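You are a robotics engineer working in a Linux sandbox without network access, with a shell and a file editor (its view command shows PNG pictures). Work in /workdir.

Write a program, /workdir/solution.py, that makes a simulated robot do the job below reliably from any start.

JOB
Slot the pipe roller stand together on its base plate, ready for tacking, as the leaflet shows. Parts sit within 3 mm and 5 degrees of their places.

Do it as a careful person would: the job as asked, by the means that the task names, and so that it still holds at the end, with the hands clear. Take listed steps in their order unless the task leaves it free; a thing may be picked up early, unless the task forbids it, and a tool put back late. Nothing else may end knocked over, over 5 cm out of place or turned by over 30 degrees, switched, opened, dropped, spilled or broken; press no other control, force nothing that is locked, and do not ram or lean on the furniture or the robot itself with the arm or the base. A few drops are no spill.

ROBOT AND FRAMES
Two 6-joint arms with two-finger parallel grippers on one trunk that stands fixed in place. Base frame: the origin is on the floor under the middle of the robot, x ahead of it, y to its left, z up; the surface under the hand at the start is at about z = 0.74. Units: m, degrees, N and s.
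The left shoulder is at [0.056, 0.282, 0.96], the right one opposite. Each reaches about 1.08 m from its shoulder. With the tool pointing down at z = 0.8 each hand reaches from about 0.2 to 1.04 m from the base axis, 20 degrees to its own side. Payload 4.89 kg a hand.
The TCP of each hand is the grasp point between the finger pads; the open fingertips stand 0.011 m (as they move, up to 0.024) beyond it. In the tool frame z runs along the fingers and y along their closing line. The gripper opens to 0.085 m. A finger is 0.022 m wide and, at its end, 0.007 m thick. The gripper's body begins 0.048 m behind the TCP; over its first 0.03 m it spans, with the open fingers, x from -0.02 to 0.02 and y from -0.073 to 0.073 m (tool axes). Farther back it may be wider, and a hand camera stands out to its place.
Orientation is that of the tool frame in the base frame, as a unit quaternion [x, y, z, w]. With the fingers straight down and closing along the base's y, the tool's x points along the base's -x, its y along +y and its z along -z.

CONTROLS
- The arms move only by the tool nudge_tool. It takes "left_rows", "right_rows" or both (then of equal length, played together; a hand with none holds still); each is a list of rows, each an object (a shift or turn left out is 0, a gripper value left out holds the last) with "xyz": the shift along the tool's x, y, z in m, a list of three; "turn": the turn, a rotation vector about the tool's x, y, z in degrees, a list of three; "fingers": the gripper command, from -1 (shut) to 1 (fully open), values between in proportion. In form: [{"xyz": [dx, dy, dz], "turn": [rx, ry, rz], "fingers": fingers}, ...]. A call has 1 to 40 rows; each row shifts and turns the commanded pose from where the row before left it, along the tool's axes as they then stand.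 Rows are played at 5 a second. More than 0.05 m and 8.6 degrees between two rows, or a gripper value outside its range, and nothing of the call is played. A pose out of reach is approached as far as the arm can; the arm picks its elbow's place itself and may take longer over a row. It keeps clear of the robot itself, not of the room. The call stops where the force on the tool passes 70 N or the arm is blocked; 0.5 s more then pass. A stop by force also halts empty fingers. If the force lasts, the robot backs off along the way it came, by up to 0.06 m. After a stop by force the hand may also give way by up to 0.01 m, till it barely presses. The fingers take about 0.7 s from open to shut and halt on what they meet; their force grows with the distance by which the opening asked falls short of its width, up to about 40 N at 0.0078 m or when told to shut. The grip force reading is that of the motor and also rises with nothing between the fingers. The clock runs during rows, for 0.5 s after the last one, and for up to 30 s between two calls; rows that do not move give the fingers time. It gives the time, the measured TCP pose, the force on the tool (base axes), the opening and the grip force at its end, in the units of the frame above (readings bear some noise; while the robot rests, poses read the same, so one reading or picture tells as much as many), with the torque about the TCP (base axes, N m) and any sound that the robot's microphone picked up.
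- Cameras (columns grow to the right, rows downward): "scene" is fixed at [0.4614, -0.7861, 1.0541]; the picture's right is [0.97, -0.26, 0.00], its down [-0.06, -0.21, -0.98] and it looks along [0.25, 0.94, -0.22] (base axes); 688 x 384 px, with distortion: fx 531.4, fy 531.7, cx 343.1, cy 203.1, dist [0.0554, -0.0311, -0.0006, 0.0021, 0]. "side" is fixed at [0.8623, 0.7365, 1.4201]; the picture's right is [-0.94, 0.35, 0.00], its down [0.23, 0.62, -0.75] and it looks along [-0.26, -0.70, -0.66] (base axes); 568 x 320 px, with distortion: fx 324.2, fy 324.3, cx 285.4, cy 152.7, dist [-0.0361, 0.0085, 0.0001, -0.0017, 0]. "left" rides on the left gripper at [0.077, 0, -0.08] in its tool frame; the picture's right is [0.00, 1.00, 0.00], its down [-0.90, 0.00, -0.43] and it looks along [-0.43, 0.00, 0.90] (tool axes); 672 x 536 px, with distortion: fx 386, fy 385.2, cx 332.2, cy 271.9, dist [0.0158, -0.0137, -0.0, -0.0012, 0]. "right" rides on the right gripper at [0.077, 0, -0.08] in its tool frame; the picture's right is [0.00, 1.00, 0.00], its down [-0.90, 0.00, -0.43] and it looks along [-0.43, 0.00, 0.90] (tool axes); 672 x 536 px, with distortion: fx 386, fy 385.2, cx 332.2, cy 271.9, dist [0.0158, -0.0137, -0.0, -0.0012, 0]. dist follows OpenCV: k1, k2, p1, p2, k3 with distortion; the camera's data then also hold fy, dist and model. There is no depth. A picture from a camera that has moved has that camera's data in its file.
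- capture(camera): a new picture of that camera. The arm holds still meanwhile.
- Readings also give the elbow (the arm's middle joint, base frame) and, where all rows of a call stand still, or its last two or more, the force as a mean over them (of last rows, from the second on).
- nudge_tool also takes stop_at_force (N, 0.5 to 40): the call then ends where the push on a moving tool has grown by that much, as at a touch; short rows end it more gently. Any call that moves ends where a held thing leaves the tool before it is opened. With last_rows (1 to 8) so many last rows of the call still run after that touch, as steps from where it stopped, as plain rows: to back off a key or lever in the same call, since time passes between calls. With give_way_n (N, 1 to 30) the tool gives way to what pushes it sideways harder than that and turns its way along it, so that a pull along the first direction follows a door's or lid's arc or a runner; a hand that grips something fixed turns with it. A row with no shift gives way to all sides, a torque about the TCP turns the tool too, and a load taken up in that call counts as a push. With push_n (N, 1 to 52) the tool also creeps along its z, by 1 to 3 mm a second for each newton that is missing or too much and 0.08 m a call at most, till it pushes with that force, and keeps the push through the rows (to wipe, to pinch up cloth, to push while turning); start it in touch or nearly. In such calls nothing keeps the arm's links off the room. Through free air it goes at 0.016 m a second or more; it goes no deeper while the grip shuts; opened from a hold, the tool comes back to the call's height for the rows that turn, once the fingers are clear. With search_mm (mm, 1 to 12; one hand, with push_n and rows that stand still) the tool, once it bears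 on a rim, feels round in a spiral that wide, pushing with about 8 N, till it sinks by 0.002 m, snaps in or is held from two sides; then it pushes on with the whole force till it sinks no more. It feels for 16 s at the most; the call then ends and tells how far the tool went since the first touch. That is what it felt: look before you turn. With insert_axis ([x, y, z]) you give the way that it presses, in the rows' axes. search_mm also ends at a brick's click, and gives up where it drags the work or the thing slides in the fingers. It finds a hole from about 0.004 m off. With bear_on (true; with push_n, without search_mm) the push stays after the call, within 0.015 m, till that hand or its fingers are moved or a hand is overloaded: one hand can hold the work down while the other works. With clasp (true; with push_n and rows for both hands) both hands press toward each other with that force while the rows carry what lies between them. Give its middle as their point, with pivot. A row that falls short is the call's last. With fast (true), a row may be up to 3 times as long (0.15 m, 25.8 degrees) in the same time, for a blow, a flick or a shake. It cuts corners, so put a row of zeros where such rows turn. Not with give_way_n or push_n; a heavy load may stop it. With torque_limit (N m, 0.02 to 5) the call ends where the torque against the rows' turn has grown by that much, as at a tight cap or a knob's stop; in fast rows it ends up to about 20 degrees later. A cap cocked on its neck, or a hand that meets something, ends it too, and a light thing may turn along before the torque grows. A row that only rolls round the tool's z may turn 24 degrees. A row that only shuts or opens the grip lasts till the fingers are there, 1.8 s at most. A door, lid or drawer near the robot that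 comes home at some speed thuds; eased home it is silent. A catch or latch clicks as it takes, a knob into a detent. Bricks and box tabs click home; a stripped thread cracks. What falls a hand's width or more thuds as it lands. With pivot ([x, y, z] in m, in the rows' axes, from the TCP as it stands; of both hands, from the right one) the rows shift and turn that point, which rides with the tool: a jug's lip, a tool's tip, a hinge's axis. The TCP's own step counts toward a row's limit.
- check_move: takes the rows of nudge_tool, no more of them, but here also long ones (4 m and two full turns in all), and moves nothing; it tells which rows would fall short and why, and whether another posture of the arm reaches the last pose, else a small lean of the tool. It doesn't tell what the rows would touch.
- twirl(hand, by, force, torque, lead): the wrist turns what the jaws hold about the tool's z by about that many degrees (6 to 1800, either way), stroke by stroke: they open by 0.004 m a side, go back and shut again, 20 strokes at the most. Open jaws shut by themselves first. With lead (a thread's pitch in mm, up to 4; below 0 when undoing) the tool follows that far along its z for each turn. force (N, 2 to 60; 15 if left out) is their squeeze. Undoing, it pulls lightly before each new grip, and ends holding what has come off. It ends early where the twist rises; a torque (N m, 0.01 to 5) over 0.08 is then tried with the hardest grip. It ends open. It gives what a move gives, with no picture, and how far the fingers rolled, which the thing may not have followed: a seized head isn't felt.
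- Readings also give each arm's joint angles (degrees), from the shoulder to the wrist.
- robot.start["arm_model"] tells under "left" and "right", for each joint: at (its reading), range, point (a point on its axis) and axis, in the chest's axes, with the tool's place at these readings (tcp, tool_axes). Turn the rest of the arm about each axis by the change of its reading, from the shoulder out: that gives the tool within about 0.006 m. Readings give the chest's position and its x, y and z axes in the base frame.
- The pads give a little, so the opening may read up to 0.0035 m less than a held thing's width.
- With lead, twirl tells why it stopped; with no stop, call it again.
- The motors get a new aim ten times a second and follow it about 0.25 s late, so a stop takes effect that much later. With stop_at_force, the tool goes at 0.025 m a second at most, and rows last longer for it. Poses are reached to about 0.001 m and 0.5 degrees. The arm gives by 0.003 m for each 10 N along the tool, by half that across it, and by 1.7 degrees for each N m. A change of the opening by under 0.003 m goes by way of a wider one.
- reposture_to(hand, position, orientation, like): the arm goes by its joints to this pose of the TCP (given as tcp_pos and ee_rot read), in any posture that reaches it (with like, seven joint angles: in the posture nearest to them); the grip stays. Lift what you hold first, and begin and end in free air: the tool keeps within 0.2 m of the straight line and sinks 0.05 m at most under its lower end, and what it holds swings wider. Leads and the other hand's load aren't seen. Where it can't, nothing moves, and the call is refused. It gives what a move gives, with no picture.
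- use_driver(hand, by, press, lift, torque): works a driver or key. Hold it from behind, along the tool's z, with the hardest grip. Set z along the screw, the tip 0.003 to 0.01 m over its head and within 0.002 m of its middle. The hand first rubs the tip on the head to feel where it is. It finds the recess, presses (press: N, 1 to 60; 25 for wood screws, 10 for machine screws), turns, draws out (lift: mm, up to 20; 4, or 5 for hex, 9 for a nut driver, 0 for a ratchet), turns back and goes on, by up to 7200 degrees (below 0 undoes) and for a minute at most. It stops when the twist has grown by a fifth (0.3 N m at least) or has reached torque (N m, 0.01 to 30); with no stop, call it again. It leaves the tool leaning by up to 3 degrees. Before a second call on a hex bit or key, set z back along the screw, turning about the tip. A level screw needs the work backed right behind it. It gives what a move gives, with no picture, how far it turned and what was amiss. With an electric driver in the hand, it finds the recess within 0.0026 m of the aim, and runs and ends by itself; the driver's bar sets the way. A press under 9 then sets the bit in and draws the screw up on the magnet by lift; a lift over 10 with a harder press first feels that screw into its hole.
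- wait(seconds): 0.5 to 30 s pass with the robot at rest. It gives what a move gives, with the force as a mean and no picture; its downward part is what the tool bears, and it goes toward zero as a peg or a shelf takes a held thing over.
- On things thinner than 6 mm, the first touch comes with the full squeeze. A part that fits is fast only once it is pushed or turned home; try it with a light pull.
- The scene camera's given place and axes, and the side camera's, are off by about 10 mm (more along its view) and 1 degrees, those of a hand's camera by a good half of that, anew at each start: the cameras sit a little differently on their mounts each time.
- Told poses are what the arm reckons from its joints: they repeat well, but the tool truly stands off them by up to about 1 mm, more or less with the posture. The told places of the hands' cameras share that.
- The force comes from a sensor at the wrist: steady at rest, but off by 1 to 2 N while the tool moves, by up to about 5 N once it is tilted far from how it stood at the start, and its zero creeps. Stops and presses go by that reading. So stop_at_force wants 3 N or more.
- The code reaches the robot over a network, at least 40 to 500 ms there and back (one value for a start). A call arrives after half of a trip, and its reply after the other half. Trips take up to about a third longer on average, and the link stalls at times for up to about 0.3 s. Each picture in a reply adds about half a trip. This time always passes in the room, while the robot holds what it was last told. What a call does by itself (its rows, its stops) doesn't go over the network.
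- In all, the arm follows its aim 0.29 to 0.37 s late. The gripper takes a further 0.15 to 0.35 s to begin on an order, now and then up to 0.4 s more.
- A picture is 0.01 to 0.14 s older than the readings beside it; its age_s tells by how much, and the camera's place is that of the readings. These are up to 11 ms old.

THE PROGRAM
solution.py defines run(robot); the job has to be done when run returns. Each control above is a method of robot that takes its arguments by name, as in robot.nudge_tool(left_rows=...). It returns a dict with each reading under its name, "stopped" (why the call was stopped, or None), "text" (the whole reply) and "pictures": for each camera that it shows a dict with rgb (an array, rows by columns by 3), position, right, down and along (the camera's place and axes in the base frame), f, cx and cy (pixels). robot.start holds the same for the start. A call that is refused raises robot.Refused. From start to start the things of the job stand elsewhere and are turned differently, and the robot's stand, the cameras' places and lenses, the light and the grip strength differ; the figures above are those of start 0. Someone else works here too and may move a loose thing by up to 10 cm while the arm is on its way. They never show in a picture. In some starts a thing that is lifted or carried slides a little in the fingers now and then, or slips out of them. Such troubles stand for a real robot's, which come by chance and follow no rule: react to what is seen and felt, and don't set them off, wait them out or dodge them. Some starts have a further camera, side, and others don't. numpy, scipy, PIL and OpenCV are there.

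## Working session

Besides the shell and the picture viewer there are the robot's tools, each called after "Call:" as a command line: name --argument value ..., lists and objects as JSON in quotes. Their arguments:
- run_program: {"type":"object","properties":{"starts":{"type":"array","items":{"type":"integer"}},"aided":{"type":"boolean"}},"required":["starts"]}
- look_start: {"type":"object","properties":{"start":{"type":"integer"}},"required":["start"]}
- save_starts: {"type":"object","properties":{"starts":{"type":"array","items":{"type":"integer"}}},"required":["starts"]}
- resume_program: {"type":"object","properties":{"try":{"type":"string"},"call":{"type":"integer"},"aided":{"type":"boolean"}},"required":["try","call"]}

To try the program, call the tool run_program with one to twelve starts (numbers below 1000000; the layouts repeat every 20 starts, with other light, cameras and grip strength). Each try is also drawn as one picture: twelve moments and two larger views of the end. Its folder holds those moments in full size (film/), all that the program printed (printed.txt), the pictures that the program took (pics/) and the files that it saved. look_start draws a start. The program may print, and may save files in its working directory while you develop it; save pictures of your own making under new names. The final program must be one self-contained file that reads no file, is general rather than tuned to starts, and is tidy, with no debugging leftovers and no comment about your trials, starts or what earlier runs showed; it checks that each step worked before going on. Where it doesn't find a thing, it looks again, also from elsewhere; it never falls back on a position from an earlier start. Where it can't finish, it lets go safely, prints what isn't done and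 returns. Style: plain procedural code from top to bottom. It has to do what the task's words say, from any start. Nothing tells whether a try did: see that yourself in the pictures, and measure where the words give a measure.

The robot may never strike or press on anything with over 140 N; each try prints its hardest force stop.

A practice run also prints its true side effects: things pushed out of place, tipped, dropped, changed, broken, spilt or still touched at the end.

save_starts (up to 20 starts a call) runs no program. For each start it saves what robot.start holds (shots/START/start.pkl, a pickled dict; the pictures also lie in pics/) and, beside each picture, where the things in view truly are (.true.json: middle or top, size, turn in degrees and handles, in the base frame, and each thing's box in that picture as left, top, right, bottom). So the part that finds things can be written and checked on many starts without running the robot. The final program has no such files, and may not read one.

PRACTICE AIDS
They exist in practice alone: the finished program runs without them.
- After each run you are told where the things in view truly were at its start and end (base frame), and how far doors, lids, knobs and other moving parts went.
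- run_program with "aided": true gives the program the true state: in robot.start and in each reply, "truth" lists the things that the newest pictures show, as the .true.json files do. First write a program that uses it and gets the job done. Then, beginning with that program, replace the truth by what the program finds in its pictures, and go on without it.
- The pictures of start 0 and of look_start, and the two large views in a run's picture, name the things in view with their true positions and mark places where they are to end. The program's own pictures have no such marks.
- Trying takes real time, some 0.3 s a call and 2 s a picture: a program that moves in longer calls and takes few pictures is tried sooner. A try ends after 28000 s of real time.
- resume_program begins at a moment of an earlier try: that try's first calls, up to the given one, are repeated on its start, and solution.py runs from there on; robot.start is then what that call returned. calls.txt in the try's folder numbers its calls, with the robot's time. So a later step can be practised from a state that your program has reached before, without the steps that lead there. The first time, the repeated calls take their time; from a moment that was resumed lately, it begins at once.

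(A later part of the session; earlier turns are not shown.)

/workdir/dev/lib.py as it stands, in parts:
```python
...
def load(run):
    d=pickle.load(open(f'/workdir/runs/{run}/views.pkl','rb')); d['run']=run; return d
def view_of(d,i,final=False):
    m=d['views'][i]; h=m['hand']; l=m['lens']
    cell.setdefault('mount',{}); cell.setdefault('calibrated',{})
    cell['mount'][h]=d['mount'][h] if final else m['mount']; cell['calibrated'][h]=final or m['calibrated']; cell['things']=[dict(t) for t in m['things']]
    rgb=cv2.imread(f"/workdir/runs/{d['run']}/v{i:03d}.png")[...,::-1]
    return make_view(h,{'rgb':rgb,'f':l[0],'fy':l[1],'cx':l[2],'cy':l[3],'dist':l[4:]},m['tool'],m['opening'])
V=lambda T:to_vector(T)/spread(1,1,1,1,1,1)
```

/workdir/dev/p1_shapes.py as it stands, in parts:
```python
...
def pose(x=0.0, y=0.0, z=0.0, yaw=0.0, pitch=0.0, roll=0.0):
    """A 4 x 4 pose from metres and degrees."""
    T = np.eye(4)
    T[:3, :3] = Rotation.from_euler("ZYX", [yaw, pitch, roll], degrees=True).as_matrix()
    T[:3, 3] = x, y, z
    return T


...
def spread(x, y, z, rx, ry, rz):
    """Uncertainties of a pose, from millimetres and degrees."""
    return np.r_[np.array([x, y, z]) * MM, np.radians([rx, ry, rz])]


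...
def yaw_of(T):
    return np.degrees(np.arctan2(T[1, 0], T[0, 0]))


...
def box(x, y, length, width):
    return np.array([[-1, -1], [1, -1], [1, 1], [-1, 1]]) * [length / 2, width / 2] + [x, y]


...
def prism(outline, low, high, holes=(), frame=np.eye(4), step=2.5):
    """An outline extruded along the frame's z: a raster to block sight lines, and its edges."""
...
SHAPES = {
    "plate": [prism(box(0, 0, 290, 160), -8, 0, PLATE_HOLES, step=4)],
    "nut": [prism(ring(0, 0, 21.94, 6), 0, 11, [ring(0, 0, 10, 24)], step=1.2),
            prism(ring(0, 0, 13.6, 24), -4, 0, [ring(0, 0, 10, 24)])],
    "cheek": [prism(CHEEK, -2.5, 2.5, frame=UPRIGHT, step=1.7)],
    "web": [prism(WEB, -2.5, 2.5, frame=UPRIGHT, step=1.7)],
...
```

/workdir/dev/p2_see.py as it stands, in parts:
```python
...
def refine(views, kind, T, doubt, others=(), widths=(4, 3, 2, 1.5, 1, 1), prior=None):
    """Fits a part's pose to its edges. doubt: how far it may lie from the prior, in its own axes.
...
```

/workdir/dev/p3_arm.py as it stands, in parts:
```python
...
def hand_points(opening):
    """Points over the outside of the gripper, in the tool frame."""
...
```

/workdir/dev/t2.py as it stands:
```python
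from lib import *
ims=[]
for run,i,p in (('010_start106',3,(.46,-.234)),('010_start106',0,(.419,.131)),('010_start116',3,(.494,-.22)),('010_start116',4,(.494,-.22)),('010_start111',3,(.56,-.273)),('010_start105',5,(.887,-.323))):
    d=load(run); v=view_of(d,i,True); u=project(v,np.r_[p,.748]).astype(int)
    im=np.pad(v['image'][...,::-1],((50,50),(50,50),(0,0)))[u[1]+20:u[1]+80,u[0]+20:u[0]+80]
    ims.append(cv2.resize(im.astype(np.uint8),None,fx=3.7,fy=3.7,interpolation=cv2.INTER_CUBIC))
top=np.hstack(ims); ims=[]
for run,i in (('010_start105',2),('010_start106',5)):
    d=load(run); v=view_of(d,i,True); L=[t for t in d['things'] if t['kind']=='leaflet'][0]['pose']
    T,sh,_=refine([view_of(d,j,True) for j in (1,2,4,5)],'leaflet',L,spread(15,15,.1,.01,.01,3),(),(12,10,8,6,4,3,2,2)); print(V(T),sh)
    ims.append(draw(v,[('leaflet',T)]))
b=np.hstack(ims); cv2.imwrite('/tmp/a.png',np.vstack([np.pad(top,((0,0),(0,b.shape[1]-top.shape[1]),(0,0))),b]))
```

View /tmp/a.png

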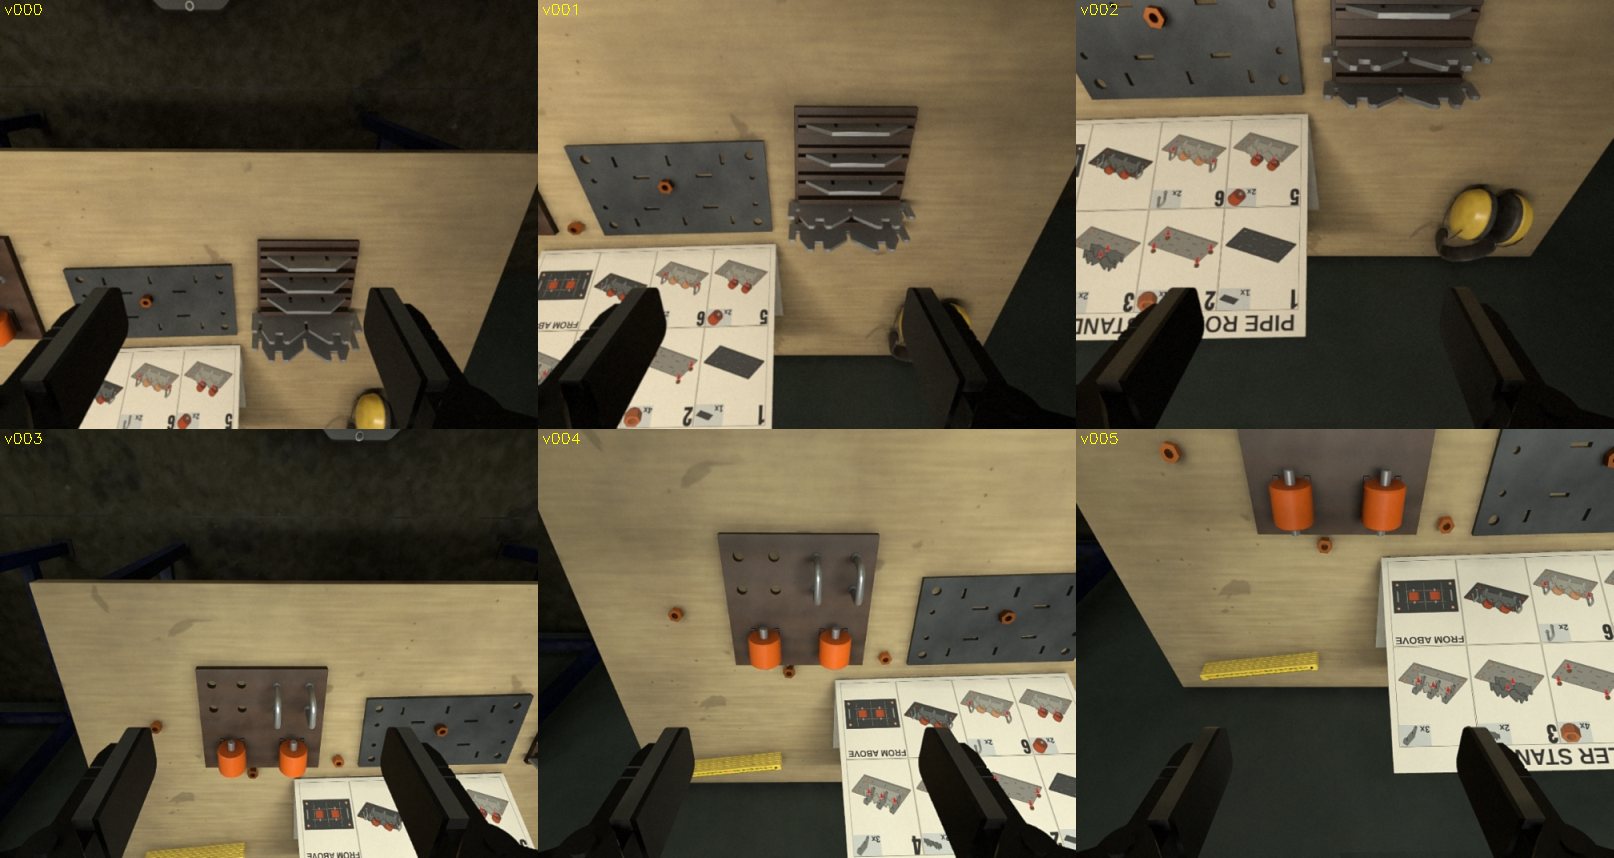

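```bash
cd /workdir/dev; sed -i "s/('010_start116',4,(.494,-.22))/('010_start116',3,(.52,-.466))/" t2.py; python t2.py
```

```text
[904.09 -32.19 740.14   0.23  -0.16 -87.77] 0.3935159146785736
[ 825.68  165.17  739.77   -0.01    0.35 -102.69] 0.3746403455734253
```

View /tmp/a.png

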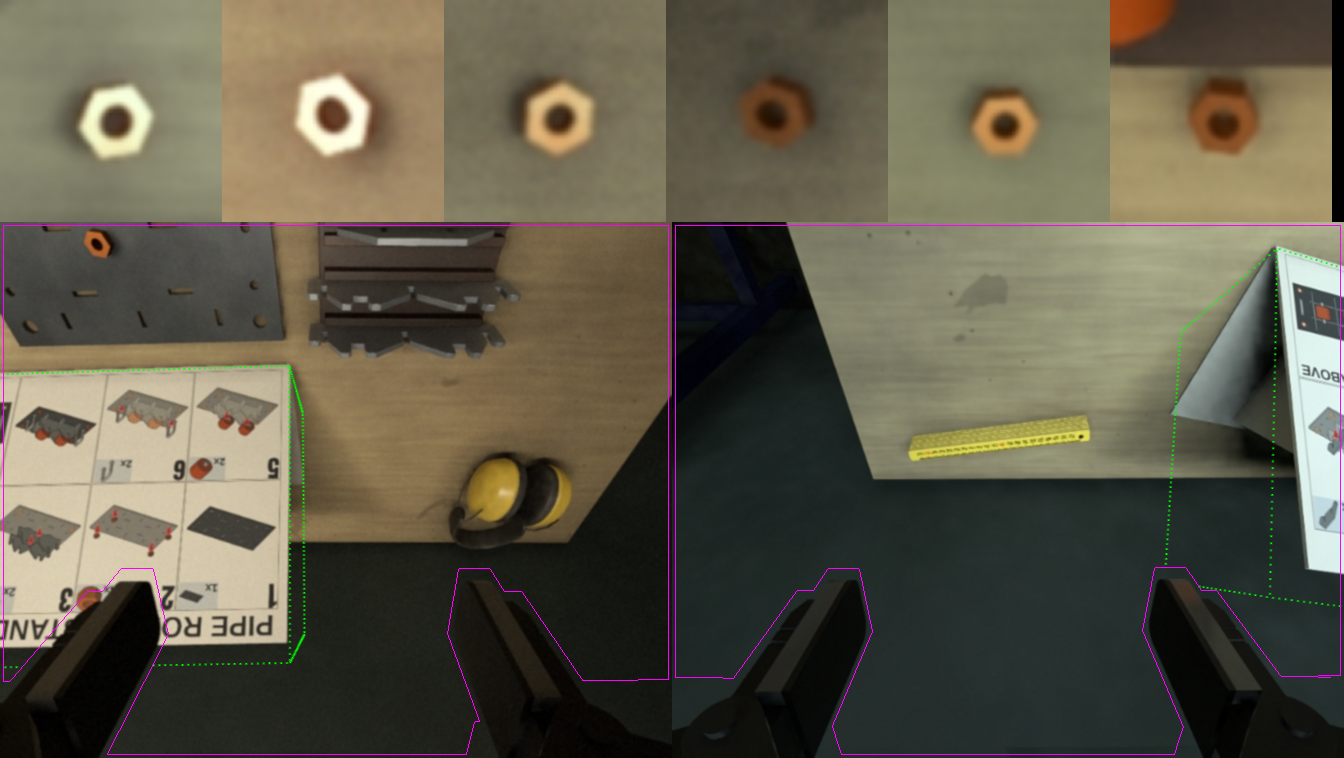

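```bash
cd /workdir/dev; cat > t2.py <<'E'
from lib import *
for run in ('010_start106','010_start117','010_start108'):
    d=load(run); vs=[view_of(d,j,True) for j in (1,2,4,5)]; L=[t for t in d['things'] if t['kind']=='leaflet'][0]['pose']
    L=pose(*L[:2,3],.74,yaw_of(L)); res=[]
    for ang in (56,59,62,65):
        for ln in (290,300,310):
            SHAPES['leaflet']=[prism(box(0,ln/2,420,ln),-1,0,frame=pose(roll=ang),step=6)]
            T,sh,_=refine(vs,'leaflet',L,spread(15,15,.1,.01,.01,3),(),(14,12,10,8,6,4,3,2,2)); res.append((round(sh,2),ang,ln,V(T)[[0,1,5]].round().tolist()))
    print(sorted(res)[::-1][:4])
print(len(hand_points(0.03)))
E
python t2.py
```

```text
[(0.61, 59, 310, [825.0, 164.0, -103.0]), (0.6, 59, 290, [825.0, 164.0, -103.0]), (0.58, 62, 310, [824.0, 159.0, -103.0]), (0.56, 62, 290, [824.0, 159.0, -103.0])]
[(0.73, 59, 290, [942.0, 106.0, -98.0]), (0.72, 59, 310, [942.0, 106.0, -98.0]), (0.71, 59, 300, [942.0, 106.0, -98.0]), (0.69, 65, 300, [941.0, 102.0, -98.0])]
[(0.56, 59, 310, [859.0, 161.0, -92.0]), (0.55, 59, 300, [859.0, 161.0, -92.0]), (0.55, 59, 290, [859.0, 161.0, -92.0]), (0.52, 62, 310, [859.0, 158.0, -92.0])]
2016
```

```bash
cd /workdir; ls; ls dev; wc -l dev/p*.py; cat dev/build.sh; cat dev/p1_shapes.py dev/p2_see.py
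```

```text
__pycache__
dev
layouts.txt
pics
runs
shots
solution.py
start0
base.py
build.sh
geo.py
hook_log.py
hook_truth.py
lib.py
mont.py
p1_shapes.py
p2_see.py
p3_arm.py
p4_find.py
p5_plan.py
p6_job.py
t1.py
t2.py
t3.py
t4.py
t_cal.py
t_cal2.py
t_dim.py
t_dim2.py
t_plan.py
t_slide.py
  167 dev/p1_shapes.py
  181 dev/p2_see.py
  234 dev/p3_arm.py
  276 dev/p4_find.py
   98 dev/p5_plan.py
  151 dev/p6_job.py
 1107 total
#!/bin/bash
cd /workdir/dev
case $1 in
 aided) cat p[0-9]_*.py hook_truth.py hook_log.py > ../solution.py;;
 log) cat p[0-9]_*.py hook_log.py > ../solution.py;;
 final) cat p[0-9]_*.py > ../solution.py;;
esac
python -m py_compile ../solution.py && wc -l ../solution.py
"""Slots the pipe roller stand together: nuts, cheeks, webs, rollers, handles."""
import cv2
import numpy as np
from scipy.fft import fft2, ifft2
from scipy.optimize import least_squares, linear_sum_assignment
from scipy.spatial.transform import Rotation

MM = 0.001


# ---------------------------------------------------------------- poses

def pose(x=0.0, y=0.0, z=0.0, yaw=0.0, pitch=0.0, roll=0.0):
    """A 4 x 4 pose from metres and degrees."""
    T = np.eye(4)
    T[:3, :3] = Rotation.from_euler("ZYX", [yaw, pitch, roll], degrees=True).as_matrix()
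    T[:3, 3] = x, y, z
    return T


def from_vector(v):
    """The pose (or stack of poses) of a shift and a rotation vector."""
    v = np.asarray(v, float)
    T = np.zeros(v.shape[:-1] + (4, 4))
    T[..., :3, :3] = Rotation.from_rotvec(v[..., 3:]).as_matrix()
    T[..., :3, 3] = v[..., :3]
    T[..., 3, 3] = 1
    return T


def to_vector(T):
    return np.r_[T[:3, 3], Rotation.from_matrix(T[:3, :3]).as_rotvec()]


def spread(x, y, z, rx, ry, rz):
    """Uncertainties of a pose, from millimetres and degrees."""
    return np.r_[np.array([x, y, z]) * MM, np.radians([rx, ry, rz])]


def inv(T):
    return np.linalg.inv(T)


def apply(T, points):
    return np.asarray(points) @ T[:3, :3].T + T[:3, 3]


def unit(v):
    return v / np.maximum(np.linalg.norm(v, axis=-1, keepdims=True), 1e-12)


def yaw_of(T):
    return np.degrees(np.arctan2(T[1, 0], T[0, 0]))


def lean_of(T):
    return np.degrees(np.arccos(np.clip(T[2, 2], -1, 1)))


def raised(T, height):
    return pose(z=height) @ T


def gap(A, B):
    """Distance (m) and angle (degrees) between two poses."""
    v = to_vector(inv(A) @ B)
    return np.linalg.norm(v[:3]), np.degrees(np.linalg.norm(v[3:]))


# ---------------------------------------------------------------- the parts' shapes (drawn in mm)

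def box(x, y, length, width):
    return np.array([[-1, -1], [1, -1], [1, 1], [-1, 1]]) * [length / 2, width / 2] + [x, y]


def ring(x, y, diameter, corners=16, turn=0.0):
    a = np.radians(turn) + np.arange(corners) * 2 * np.pi / corners
    return np.c_[np.cos(a), np.sin(a)] * diameter / 2 + [x, y]


def mirrored(half):
    half = np.array(half, float)
    return np.vstack([half, half[::-1] * [-1, 1]])


def prism(outline, low, high, holes=(), frame=np.eye(4), step=2.5):
    """An outline extruded along the frame's z: a raster to block sight lines, and its edges."""
    corner = outline.min(0)
    raster = np.zeros(np.ceil((outline.max(0) - corner) * 4).astype(int)[::-1] + 1, np.uint8)
    solid = {"frame": frame, "raster": raster,
             "low": np.r_[corner, low] * MM, "high": np.r_[outline.max(0), high] * MM}
    points, tangents, outward = [], [], []
    for k, loop in enumerate([outline] + [hole[::-1] for hole in holes]):
        cv2.fillPoly(raster, [np.round((loop - corner) * 4).astype(np.int32)], int(k == 0))
        if step is None:
            return solid
        sides = np.roll(loop, -1, 0) - loop
        for start, side, before in zip(loop, sides, np.roll(sides, 1, 0)):
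            length = np.linalg.norm(side)
            count = max(1, round(length / step))
            tangent = np.r_[side / length, 0]
            normal = np.array([tangent[1], -tangent[0], 0])
            for level, face in ((low, -1), (high, 1)):
                for i in range(count):
                    points.append(np.r_[start + side * (i + 0.5) / count, level])
                    tangents.append(tangent)
                    outward.append(normal + [0, 0, face])
            if unit(before) @ tangent[:2] < 0.87:
                count = max(2, round((high - low) / step))
                for i in range(count):
                    points.append(np.r_[start, low + (high - low) * (i + 0.5) / count])
                    tangents.append([0, 0, 1])
                    outward.append(normal + np.r_[unit(before)[::-1] * [1, -1], 0])
    return dict(solid, points=apply(frame, np.array(points) * MM),
                tangents=np.array(tangents) @ frame[:3, :3].T,
                outward=unit(np.array(outward)) @ frame[:3, :3].T)


def tube(path, diameter, step=2.5):
    """A round bar along a path; its outline depends on where it is seen from."""
    path = np.array(path, float)
    points, tangents = [], []
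    for a, b in zip(path[:-1], path[1:]):
        count = max(1, round(np.linalg.norm(b - a) / step))
        points += [a + (b - a) * (i + 0.5) / count for i in range(count)]
        tangents += [unit(b - a)] * count
    return {"axis": np.array(points) * MM, "tangents": np.array(tangents), "radius": diameter / 2 * MM}


UPRIGHT = pose(roll=90)
ENDWISE = pose(pitch=90)
NUT_HOLES = [(x, y) for x in (-122, 122) for y in (-59, 59)]
PLATE_HOLES = ([ring(x, y, 14.4) for x, y in NUT_HOLES]
               + [ring(x, y, 8.8, 12) for x in (-122, 122) for y in (-24, 24)]
               + [box(x, y, 24.7, 5.7) for x in (-48, 48) for y in (-28, 28)]
               + [box(x, y, 5.7, 16.7) for x in (-80, 0, 80) for y in (-54, 54)])
CHEEK = mirrored([(36, 0), (36, -5.6), (37.4, -7), (58.6, -7), (60, -5.6), (60, 0), (95, 0), (95, 41),
                  (92, 44), (85.4, 44), (82.9, 41), (82.9, 21.7), (77.1, 21.7), (77.1, 41), (74.6, 44),
                  (64, 68), (57, 68), (54.5, 64), (54.5, 49), (41.5, 49), (41.5, 64), (39, 68),
                  (32.5, 68), (5.4, 44), (2.9, 41), (2.9, 21.7)])
WEB = mirrored([(23.1, 0), (25.1, 2.7), (25.1, 22.3), (30.9, 22.3), (30.9, 2.7), (32.9, 0), (46, 0),
                (46, -5.6), (47.4, -7), (60.6, -7), (62, -5.6), (62, 0), (68, 0), (68, 10), (36, 44)])
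LOOP = mirrored([(24, 7)] + [(10 + 14 * np.cos(a), 41 + 14 * np.sin(a)) for a in np.linspace(0, np.pi / 2, 9)])

# Every part's origin is on the level where it seats, with z up and y the way that the fingers close on it.
SHAPES = {
    "plate": [prism(box(0, 0, 290, 160), -8, 0, PLATE_HOLES, step=4)],
    "nut": [prism(ring(0, 0, 21.94, 6), 0, 11, [ring(0, 0, 10, 24)], step=1.2),
            prism(ring(0, 0, 13.6, 24), -4, 0, [ring(0, 0, 10, 24)])],
    "cheek": [prism(CHEEK, -2.5, 2.5, frame=UPRIGHT, step=1.7)],
    "web": [prism(WEB, -2.5, 2.5, frame=UPRIGHT, step=1.7)],
    "roller": [prism(ring(0, 0, 50, 48), -21.5, 21.5, frame=ENDWISE),
               prism(ring(0, 0, 47, 48), -23, 23, frame=ENDWISE),
               prism(ring(0, 0, 12, 24), -37.5, 37.5, frame=ENDWISE),
               tube([(-21.5, 0, 0), (21.5, 0, 0)], 50, 1.5),
               tube([(23, 0, 0), (37, 0, 0)], 12, 1), tube([(-37, 0, 0), (-23, 0, 0)], 12, 1)],
    "handle": [tube([(x, 0, z) for x, z in LOOP], 10, 1.5),
               prism(np.vstack([mirrored([(28, 0), (28, 46), (23, 55), (14, 59)]),
                                mirrored([(20, 0), (20, 44), (13, 51)])[::-1]]), -3.5, 3.5,
                     frame=UPRIGHT, step=None)]
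              + [prism(ring(x, 0, 15, 24), 0, 2) for x in (-24, 24)]
              + [tube([(x, 0, -6.5), (x, 0, -0.5)], 8, 1) for x in (-24, 24)],
    "rack": [prism(box(0, 0, 170, 212), -10, 0, step=4)]
            + [prism(box(0, 42 * i + side, 160, 8), 0, 12, step=6) for i in range(-2, 3) for side in (-7, 7)],
    "board": [prism(box(0, 0, 220, 220), -12, 0, step=4)],
    "leaflet": [prism(box(0, 164, 420, 328), -150, 0, frame=pose(roll=54), step=6)],
}


# ---------------------------------------------------------------- fitting shapes to pictures

def project(view, points):
    """Pixels of points in the base frame."""
    c = (points - view["camera"][:3, 3]) @ view["camera"][:3, :3]
    depth = np.maximum(c[..., 2], 0.01)
    x, y = np.clip(c[..., 0] / depth, -1.5, 1.5), np.clip(c[..., 1] / depth, -1.5, 1.5)
    fx, fy, cx, cy, k1, k2, p1, p2, k3 = view["lens"]
    r = np.minimum(x * x + y * y, 1.6)
    s = 1 + r * (k1 + r * (k2 + r * k3))
    return np.stack([fx * (x * s + 2 * p1 * x * y + p2 * (r + 2 * x * x)) + cx,
                     fy * (y * s + p1 * (r + 2 * y * y) + 2 * p2 * x * y) + cy], -1)


def hidden(eye, points, things):
    """Which points lie behind one of the things, given as (kind, pose), as seen from the eye."""
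    blocked = np.zeros(len(points), bool)
    for kind, T in things:
        for solid in SHAPES[kind]:
            if "raster" not in solid:
                continue
            back = inv(T @ solid["frame"])
            start = apply(back, points)
            ray = apply(back, eye) - start
            ray[np.abs(ray) < 1e-9] = 1e-9
            a, b = (solid["low"] - start) / ray, (solid["high"] - start) / ray
            near = np.maximum(np.minimum(a, b).max(1), 0)
            far = np.minimum(np.maximum(a, b).min(1), 1)
            hit = np.flatnonzero((near < far) & ~blocked)
            t = near[hit, None] + (far - near)[hit, None] * np.linspace(0.02, 0.98, 24)
            cell = (start[hit, None, :2] + t[..., None] * ray[hit, None, :2] - solid["low"][:2]) * 4 / MM
            cell = np.round(cell).astype(int)
            blocked[hit] = solid["raster"][cell[..., 1], cell[..., 0]].any(1)
    return blocked


def edges_from(eye, kind, T, others=()):
    """Points and tangents, in the part's frame, of those of its edges that can be seen from the eye."""
    points, tangents, outward = [], [], []
    for solid in SHAPES[kind]:
        if "axis" in solid:
            side = unit(np.cross(solid["tangents"], solid["axis"] - apply(inv(T), eye)))
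            for sign in (-1, 1):
                points.append(solid["axis"] + sign * solid["radius"] * side)
                tangents.append(solid["tangents"])
                outward.append(sign * side)
        elif "points" in solid:
            points.append(solid["points"])
            tangents.append(solid["tangents"])
            outward.append(solid["outward"])
    points, tangents, outward = np.vstack(points), np.vstack(tangents), np.vstack(outward)
    keep = ~hidden(eye, apply(T, points + 0.4 * MM * outward), [(kind, T)] + list(others))
    return points[keep], tangents[keep]


def visible_edges(view, kind, T, others=()):
    points, tangents = edges_from(view["camera"][:3, 3], kind, T, others)
    keep = in_view(view, apply(T, points)) if len(points) else []
    return points[keep], tangents[keep]


def lookup(image, pixels, outside=0):
    pixels = pixels.astype(np.float32)
    flat = pixels.reshape(len(pixels), -1, 2)
    values = cv2.remap(image, flat[..., 0], flat[..., 1], cv2.INTER_LINEAR, borderValue=outside)
    return values.reshape(pixels.shape[:-1] + image.shape[2:])


def in_view(view, points):
    return lookup(view["free"], project(view, points)) > 0.99


def picture_normals(view, points, tangents):
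    pixels = project(view, points)
    along = unit(project(view, points + 0.2 * MM * tangents) - pixels)
    return pixels, along[:, ::-1] * [1, -1]


def edge_profiles(view, pixels, normals, reach):
    """Edge strength along each normal, in half-pixel steps out to the reach."""
    offsets = np.arange(-2 * reach - 1, 2 * reach + 2) / 2
    along = normals[:, ::-1] * [1, -1]
    grid = (pixels[:, None, None] + offsets[None, :, None, None] * normals[:, None, None]
            + np.array([-1.2, 0, 1.2])[None, None, :, None] * along[:, None, None])
    values = lookup(view["image"], grid).mean(2)
    slope = np.linalg.norm(values[:, 2:] - values[:, :-2], axis=2)
    free = lookup(view["free"], grid[:, 1:-1, 1]) > 0.99
    return offsets[1:-1], slope * free / lookup(view["level"], pixels, 255)[:, None]


def nearest_edges(view, pixels, normals, width):
    """For each model point, the offset to the picture's likeliest edge and how clear that is."""
    offsets, strength = edge_profiles(view, pixels, normals, int(2.5 * width + 2))
    left, middle, right = strength[:, :-2], strength[:, 1:-1], strength[:, 2:]
    peak = (middle > left) & (middle >= right) & (left > 0) & (right > 0)
    clear = peak * middle ** 2 / (middle ** 2 + view["faint"] ** 2)
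    rows = np.arange(len(pixels))
    best = (clear * middle ** 0.3 * np.exp(-0.5 * (offsets[1:-1] / width) ** 2)).argmax(1)
    left, middle, right = left[rows, best], middle[rows, best], right[rows, best]
    fine = 0.25 * (right - left) / np.maximum(2 * middle - left - right, 1e-9)
    return offsets[1:-1][best] + np.clip(fine, -0.25, 0.25), clear[rows, best]


def refine(views, kind, T, doubt, others=(), widths=(4, 3, 2, 1.5, 1, 1), prior=None):
    """Fits a part's pose to its edges. doubt: how far it may lie from the prior, in its own axes.

    Returns the pose, the share of its edges that were found, and the fit's information matrix.
    """
    prior = T if prior is None else prior
    doubt = np.maximum(doubt, 1e-7)
    share, information = 0.0, np.zeros((6, 6))
    for k, width in enumerate(widths):
        if k % 2 == 0:
            edges = [visible_edges(view, kind, T, others) for view in views]
        rows, offsets, weights = [], [], []
        for view, (points, tangents) in zip(views, edges):
            if len(points) < 6:
                continue
            pixels, normals = picture_normals(view, apply(T, points), tangents @ T[:3, :3].T)
            offset, clear = nearest_edges(view, pixels, normals, width)
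            moved = [project(view, apply(T @ from_vector(step), points)) for step in 1e-5 * np.eye(6)]
            rows.append(((np.array(moved) - pixels) * normals).sum(2).T / 1e-5)
            offsets.append(offset)
            weights.append(clear)
        if not rows:
            break
        J, offset, clear = np.vstack(rows), np.concatenate(offsets), np.concatenate(weights)
        step = np.zeros(6)
        for _ in range(4):
            miss = offset - J @ step
            weight = clear / (1 + (miss / (0.7 * width)) ** 2) ** 2 / (1.5 * width) ** 2
            information = J.T @ (J * weight[:, None])
            step = np.linalg.solve(information + np.diag(doubt ** -2),
                                   J.T @ (weight * offset) - to_vector(inv(prior) @ T) / doubt ** 2)
        T = T @ from_vector(step)
        share = float(np.mean(clear * (np.abs(offset - J @ step) < 1.2)))
    return T, share, information


def edge_field(image, level, faint):
    """The direction of the picture's edges as doubled angles, of length 1 where an edge is clear."""
    gx, gy = cv2.Sobel(image, -1, 1, 0, scale=1 / 8), cv2.Sobel(image, -1, 0, 1, scale=1 / 8)
    xx, xy, yy = (gx * gx).sum(2), (gx * gy).sum(2), (gy * gy).sum(2)
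    return np.dstack([xx - yy, 2 * xy]) / (xx + yy + (faint * level) ** 2)[..., None]


def shifts(x=(0,), y=(0,), z=(0,), rx=(0,), ry=(0,), rz=(0,)):
    """All combinations of these shifts (mm) and turns (degrees), as poses."""
    return from_vector(np.stack(np.meshgrid(x, y, z, rx, ry, rz), -1).reshape(-1, 6) * spread(1, 1, 1, 1, 1, 1))


def match(view, points, tangents, poses, blur=0.8):
    """How well the picture's edges run along these model edges, for each pose of a stack."""
    field = cv2.GaussianBlur(view["field"] * view["free"][..., None], (0, 0), blur)
    ends = np.vstack([points, points + 0.2 * MM * tangents])
    scores = []
    for part in np.array_split(poses, len(poses) * len(ends) // 300000 + 1):
        pixels = project(view, ends @ part[:, :3, :3].transpose(0, 2, 1) + part[:, None, :3, 3])
        dx, dy = np.moveaxis(unit(pixels[:, len(points):] - pixels[:, :len(points)]), 2, 0)
        found = lookup(field, pixels[:, :len(points)])
        scores.append((found[..., 0] * (dy * dy - dx * dx) - found[..., 1] * 2 * dx * dy).mean(1))
    return np.concatenate(scores)


def locate(view, kind, T, steps, doubt, others=(), tries=3):
    """Fits a part that lies at T or some of the steps away from it. Returns its pose and the share of edges found."""
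    points, tangents = visible_edges(view, kind, T, others)
    if len(points) < 12:
        return T, 0.0
    sparse = slice(None, None, len(points) // 200 + 1)
    poses = T @ steps
    scores = match(view, points[sparse], tangents[sparse], poses)
    corners = project(view, points[::len(points) // 8] @ poses[:, :3, :3].transpose(0, 2, 1) + poses[:, None, :3, 3])
    fits = []
    for _ in range(tries):
        best = scores.argmax()
        fits.append(refine([view], kind, poses[best], doubt, others, (2.5, 2, 1.5, 1, 1, 1), T)[:2])
        scores[np.linalg.norm(corners - corners[best], axis=2).max(1) < 6] = -1
    return max(fits, key=lambda fit: fit[1])
```

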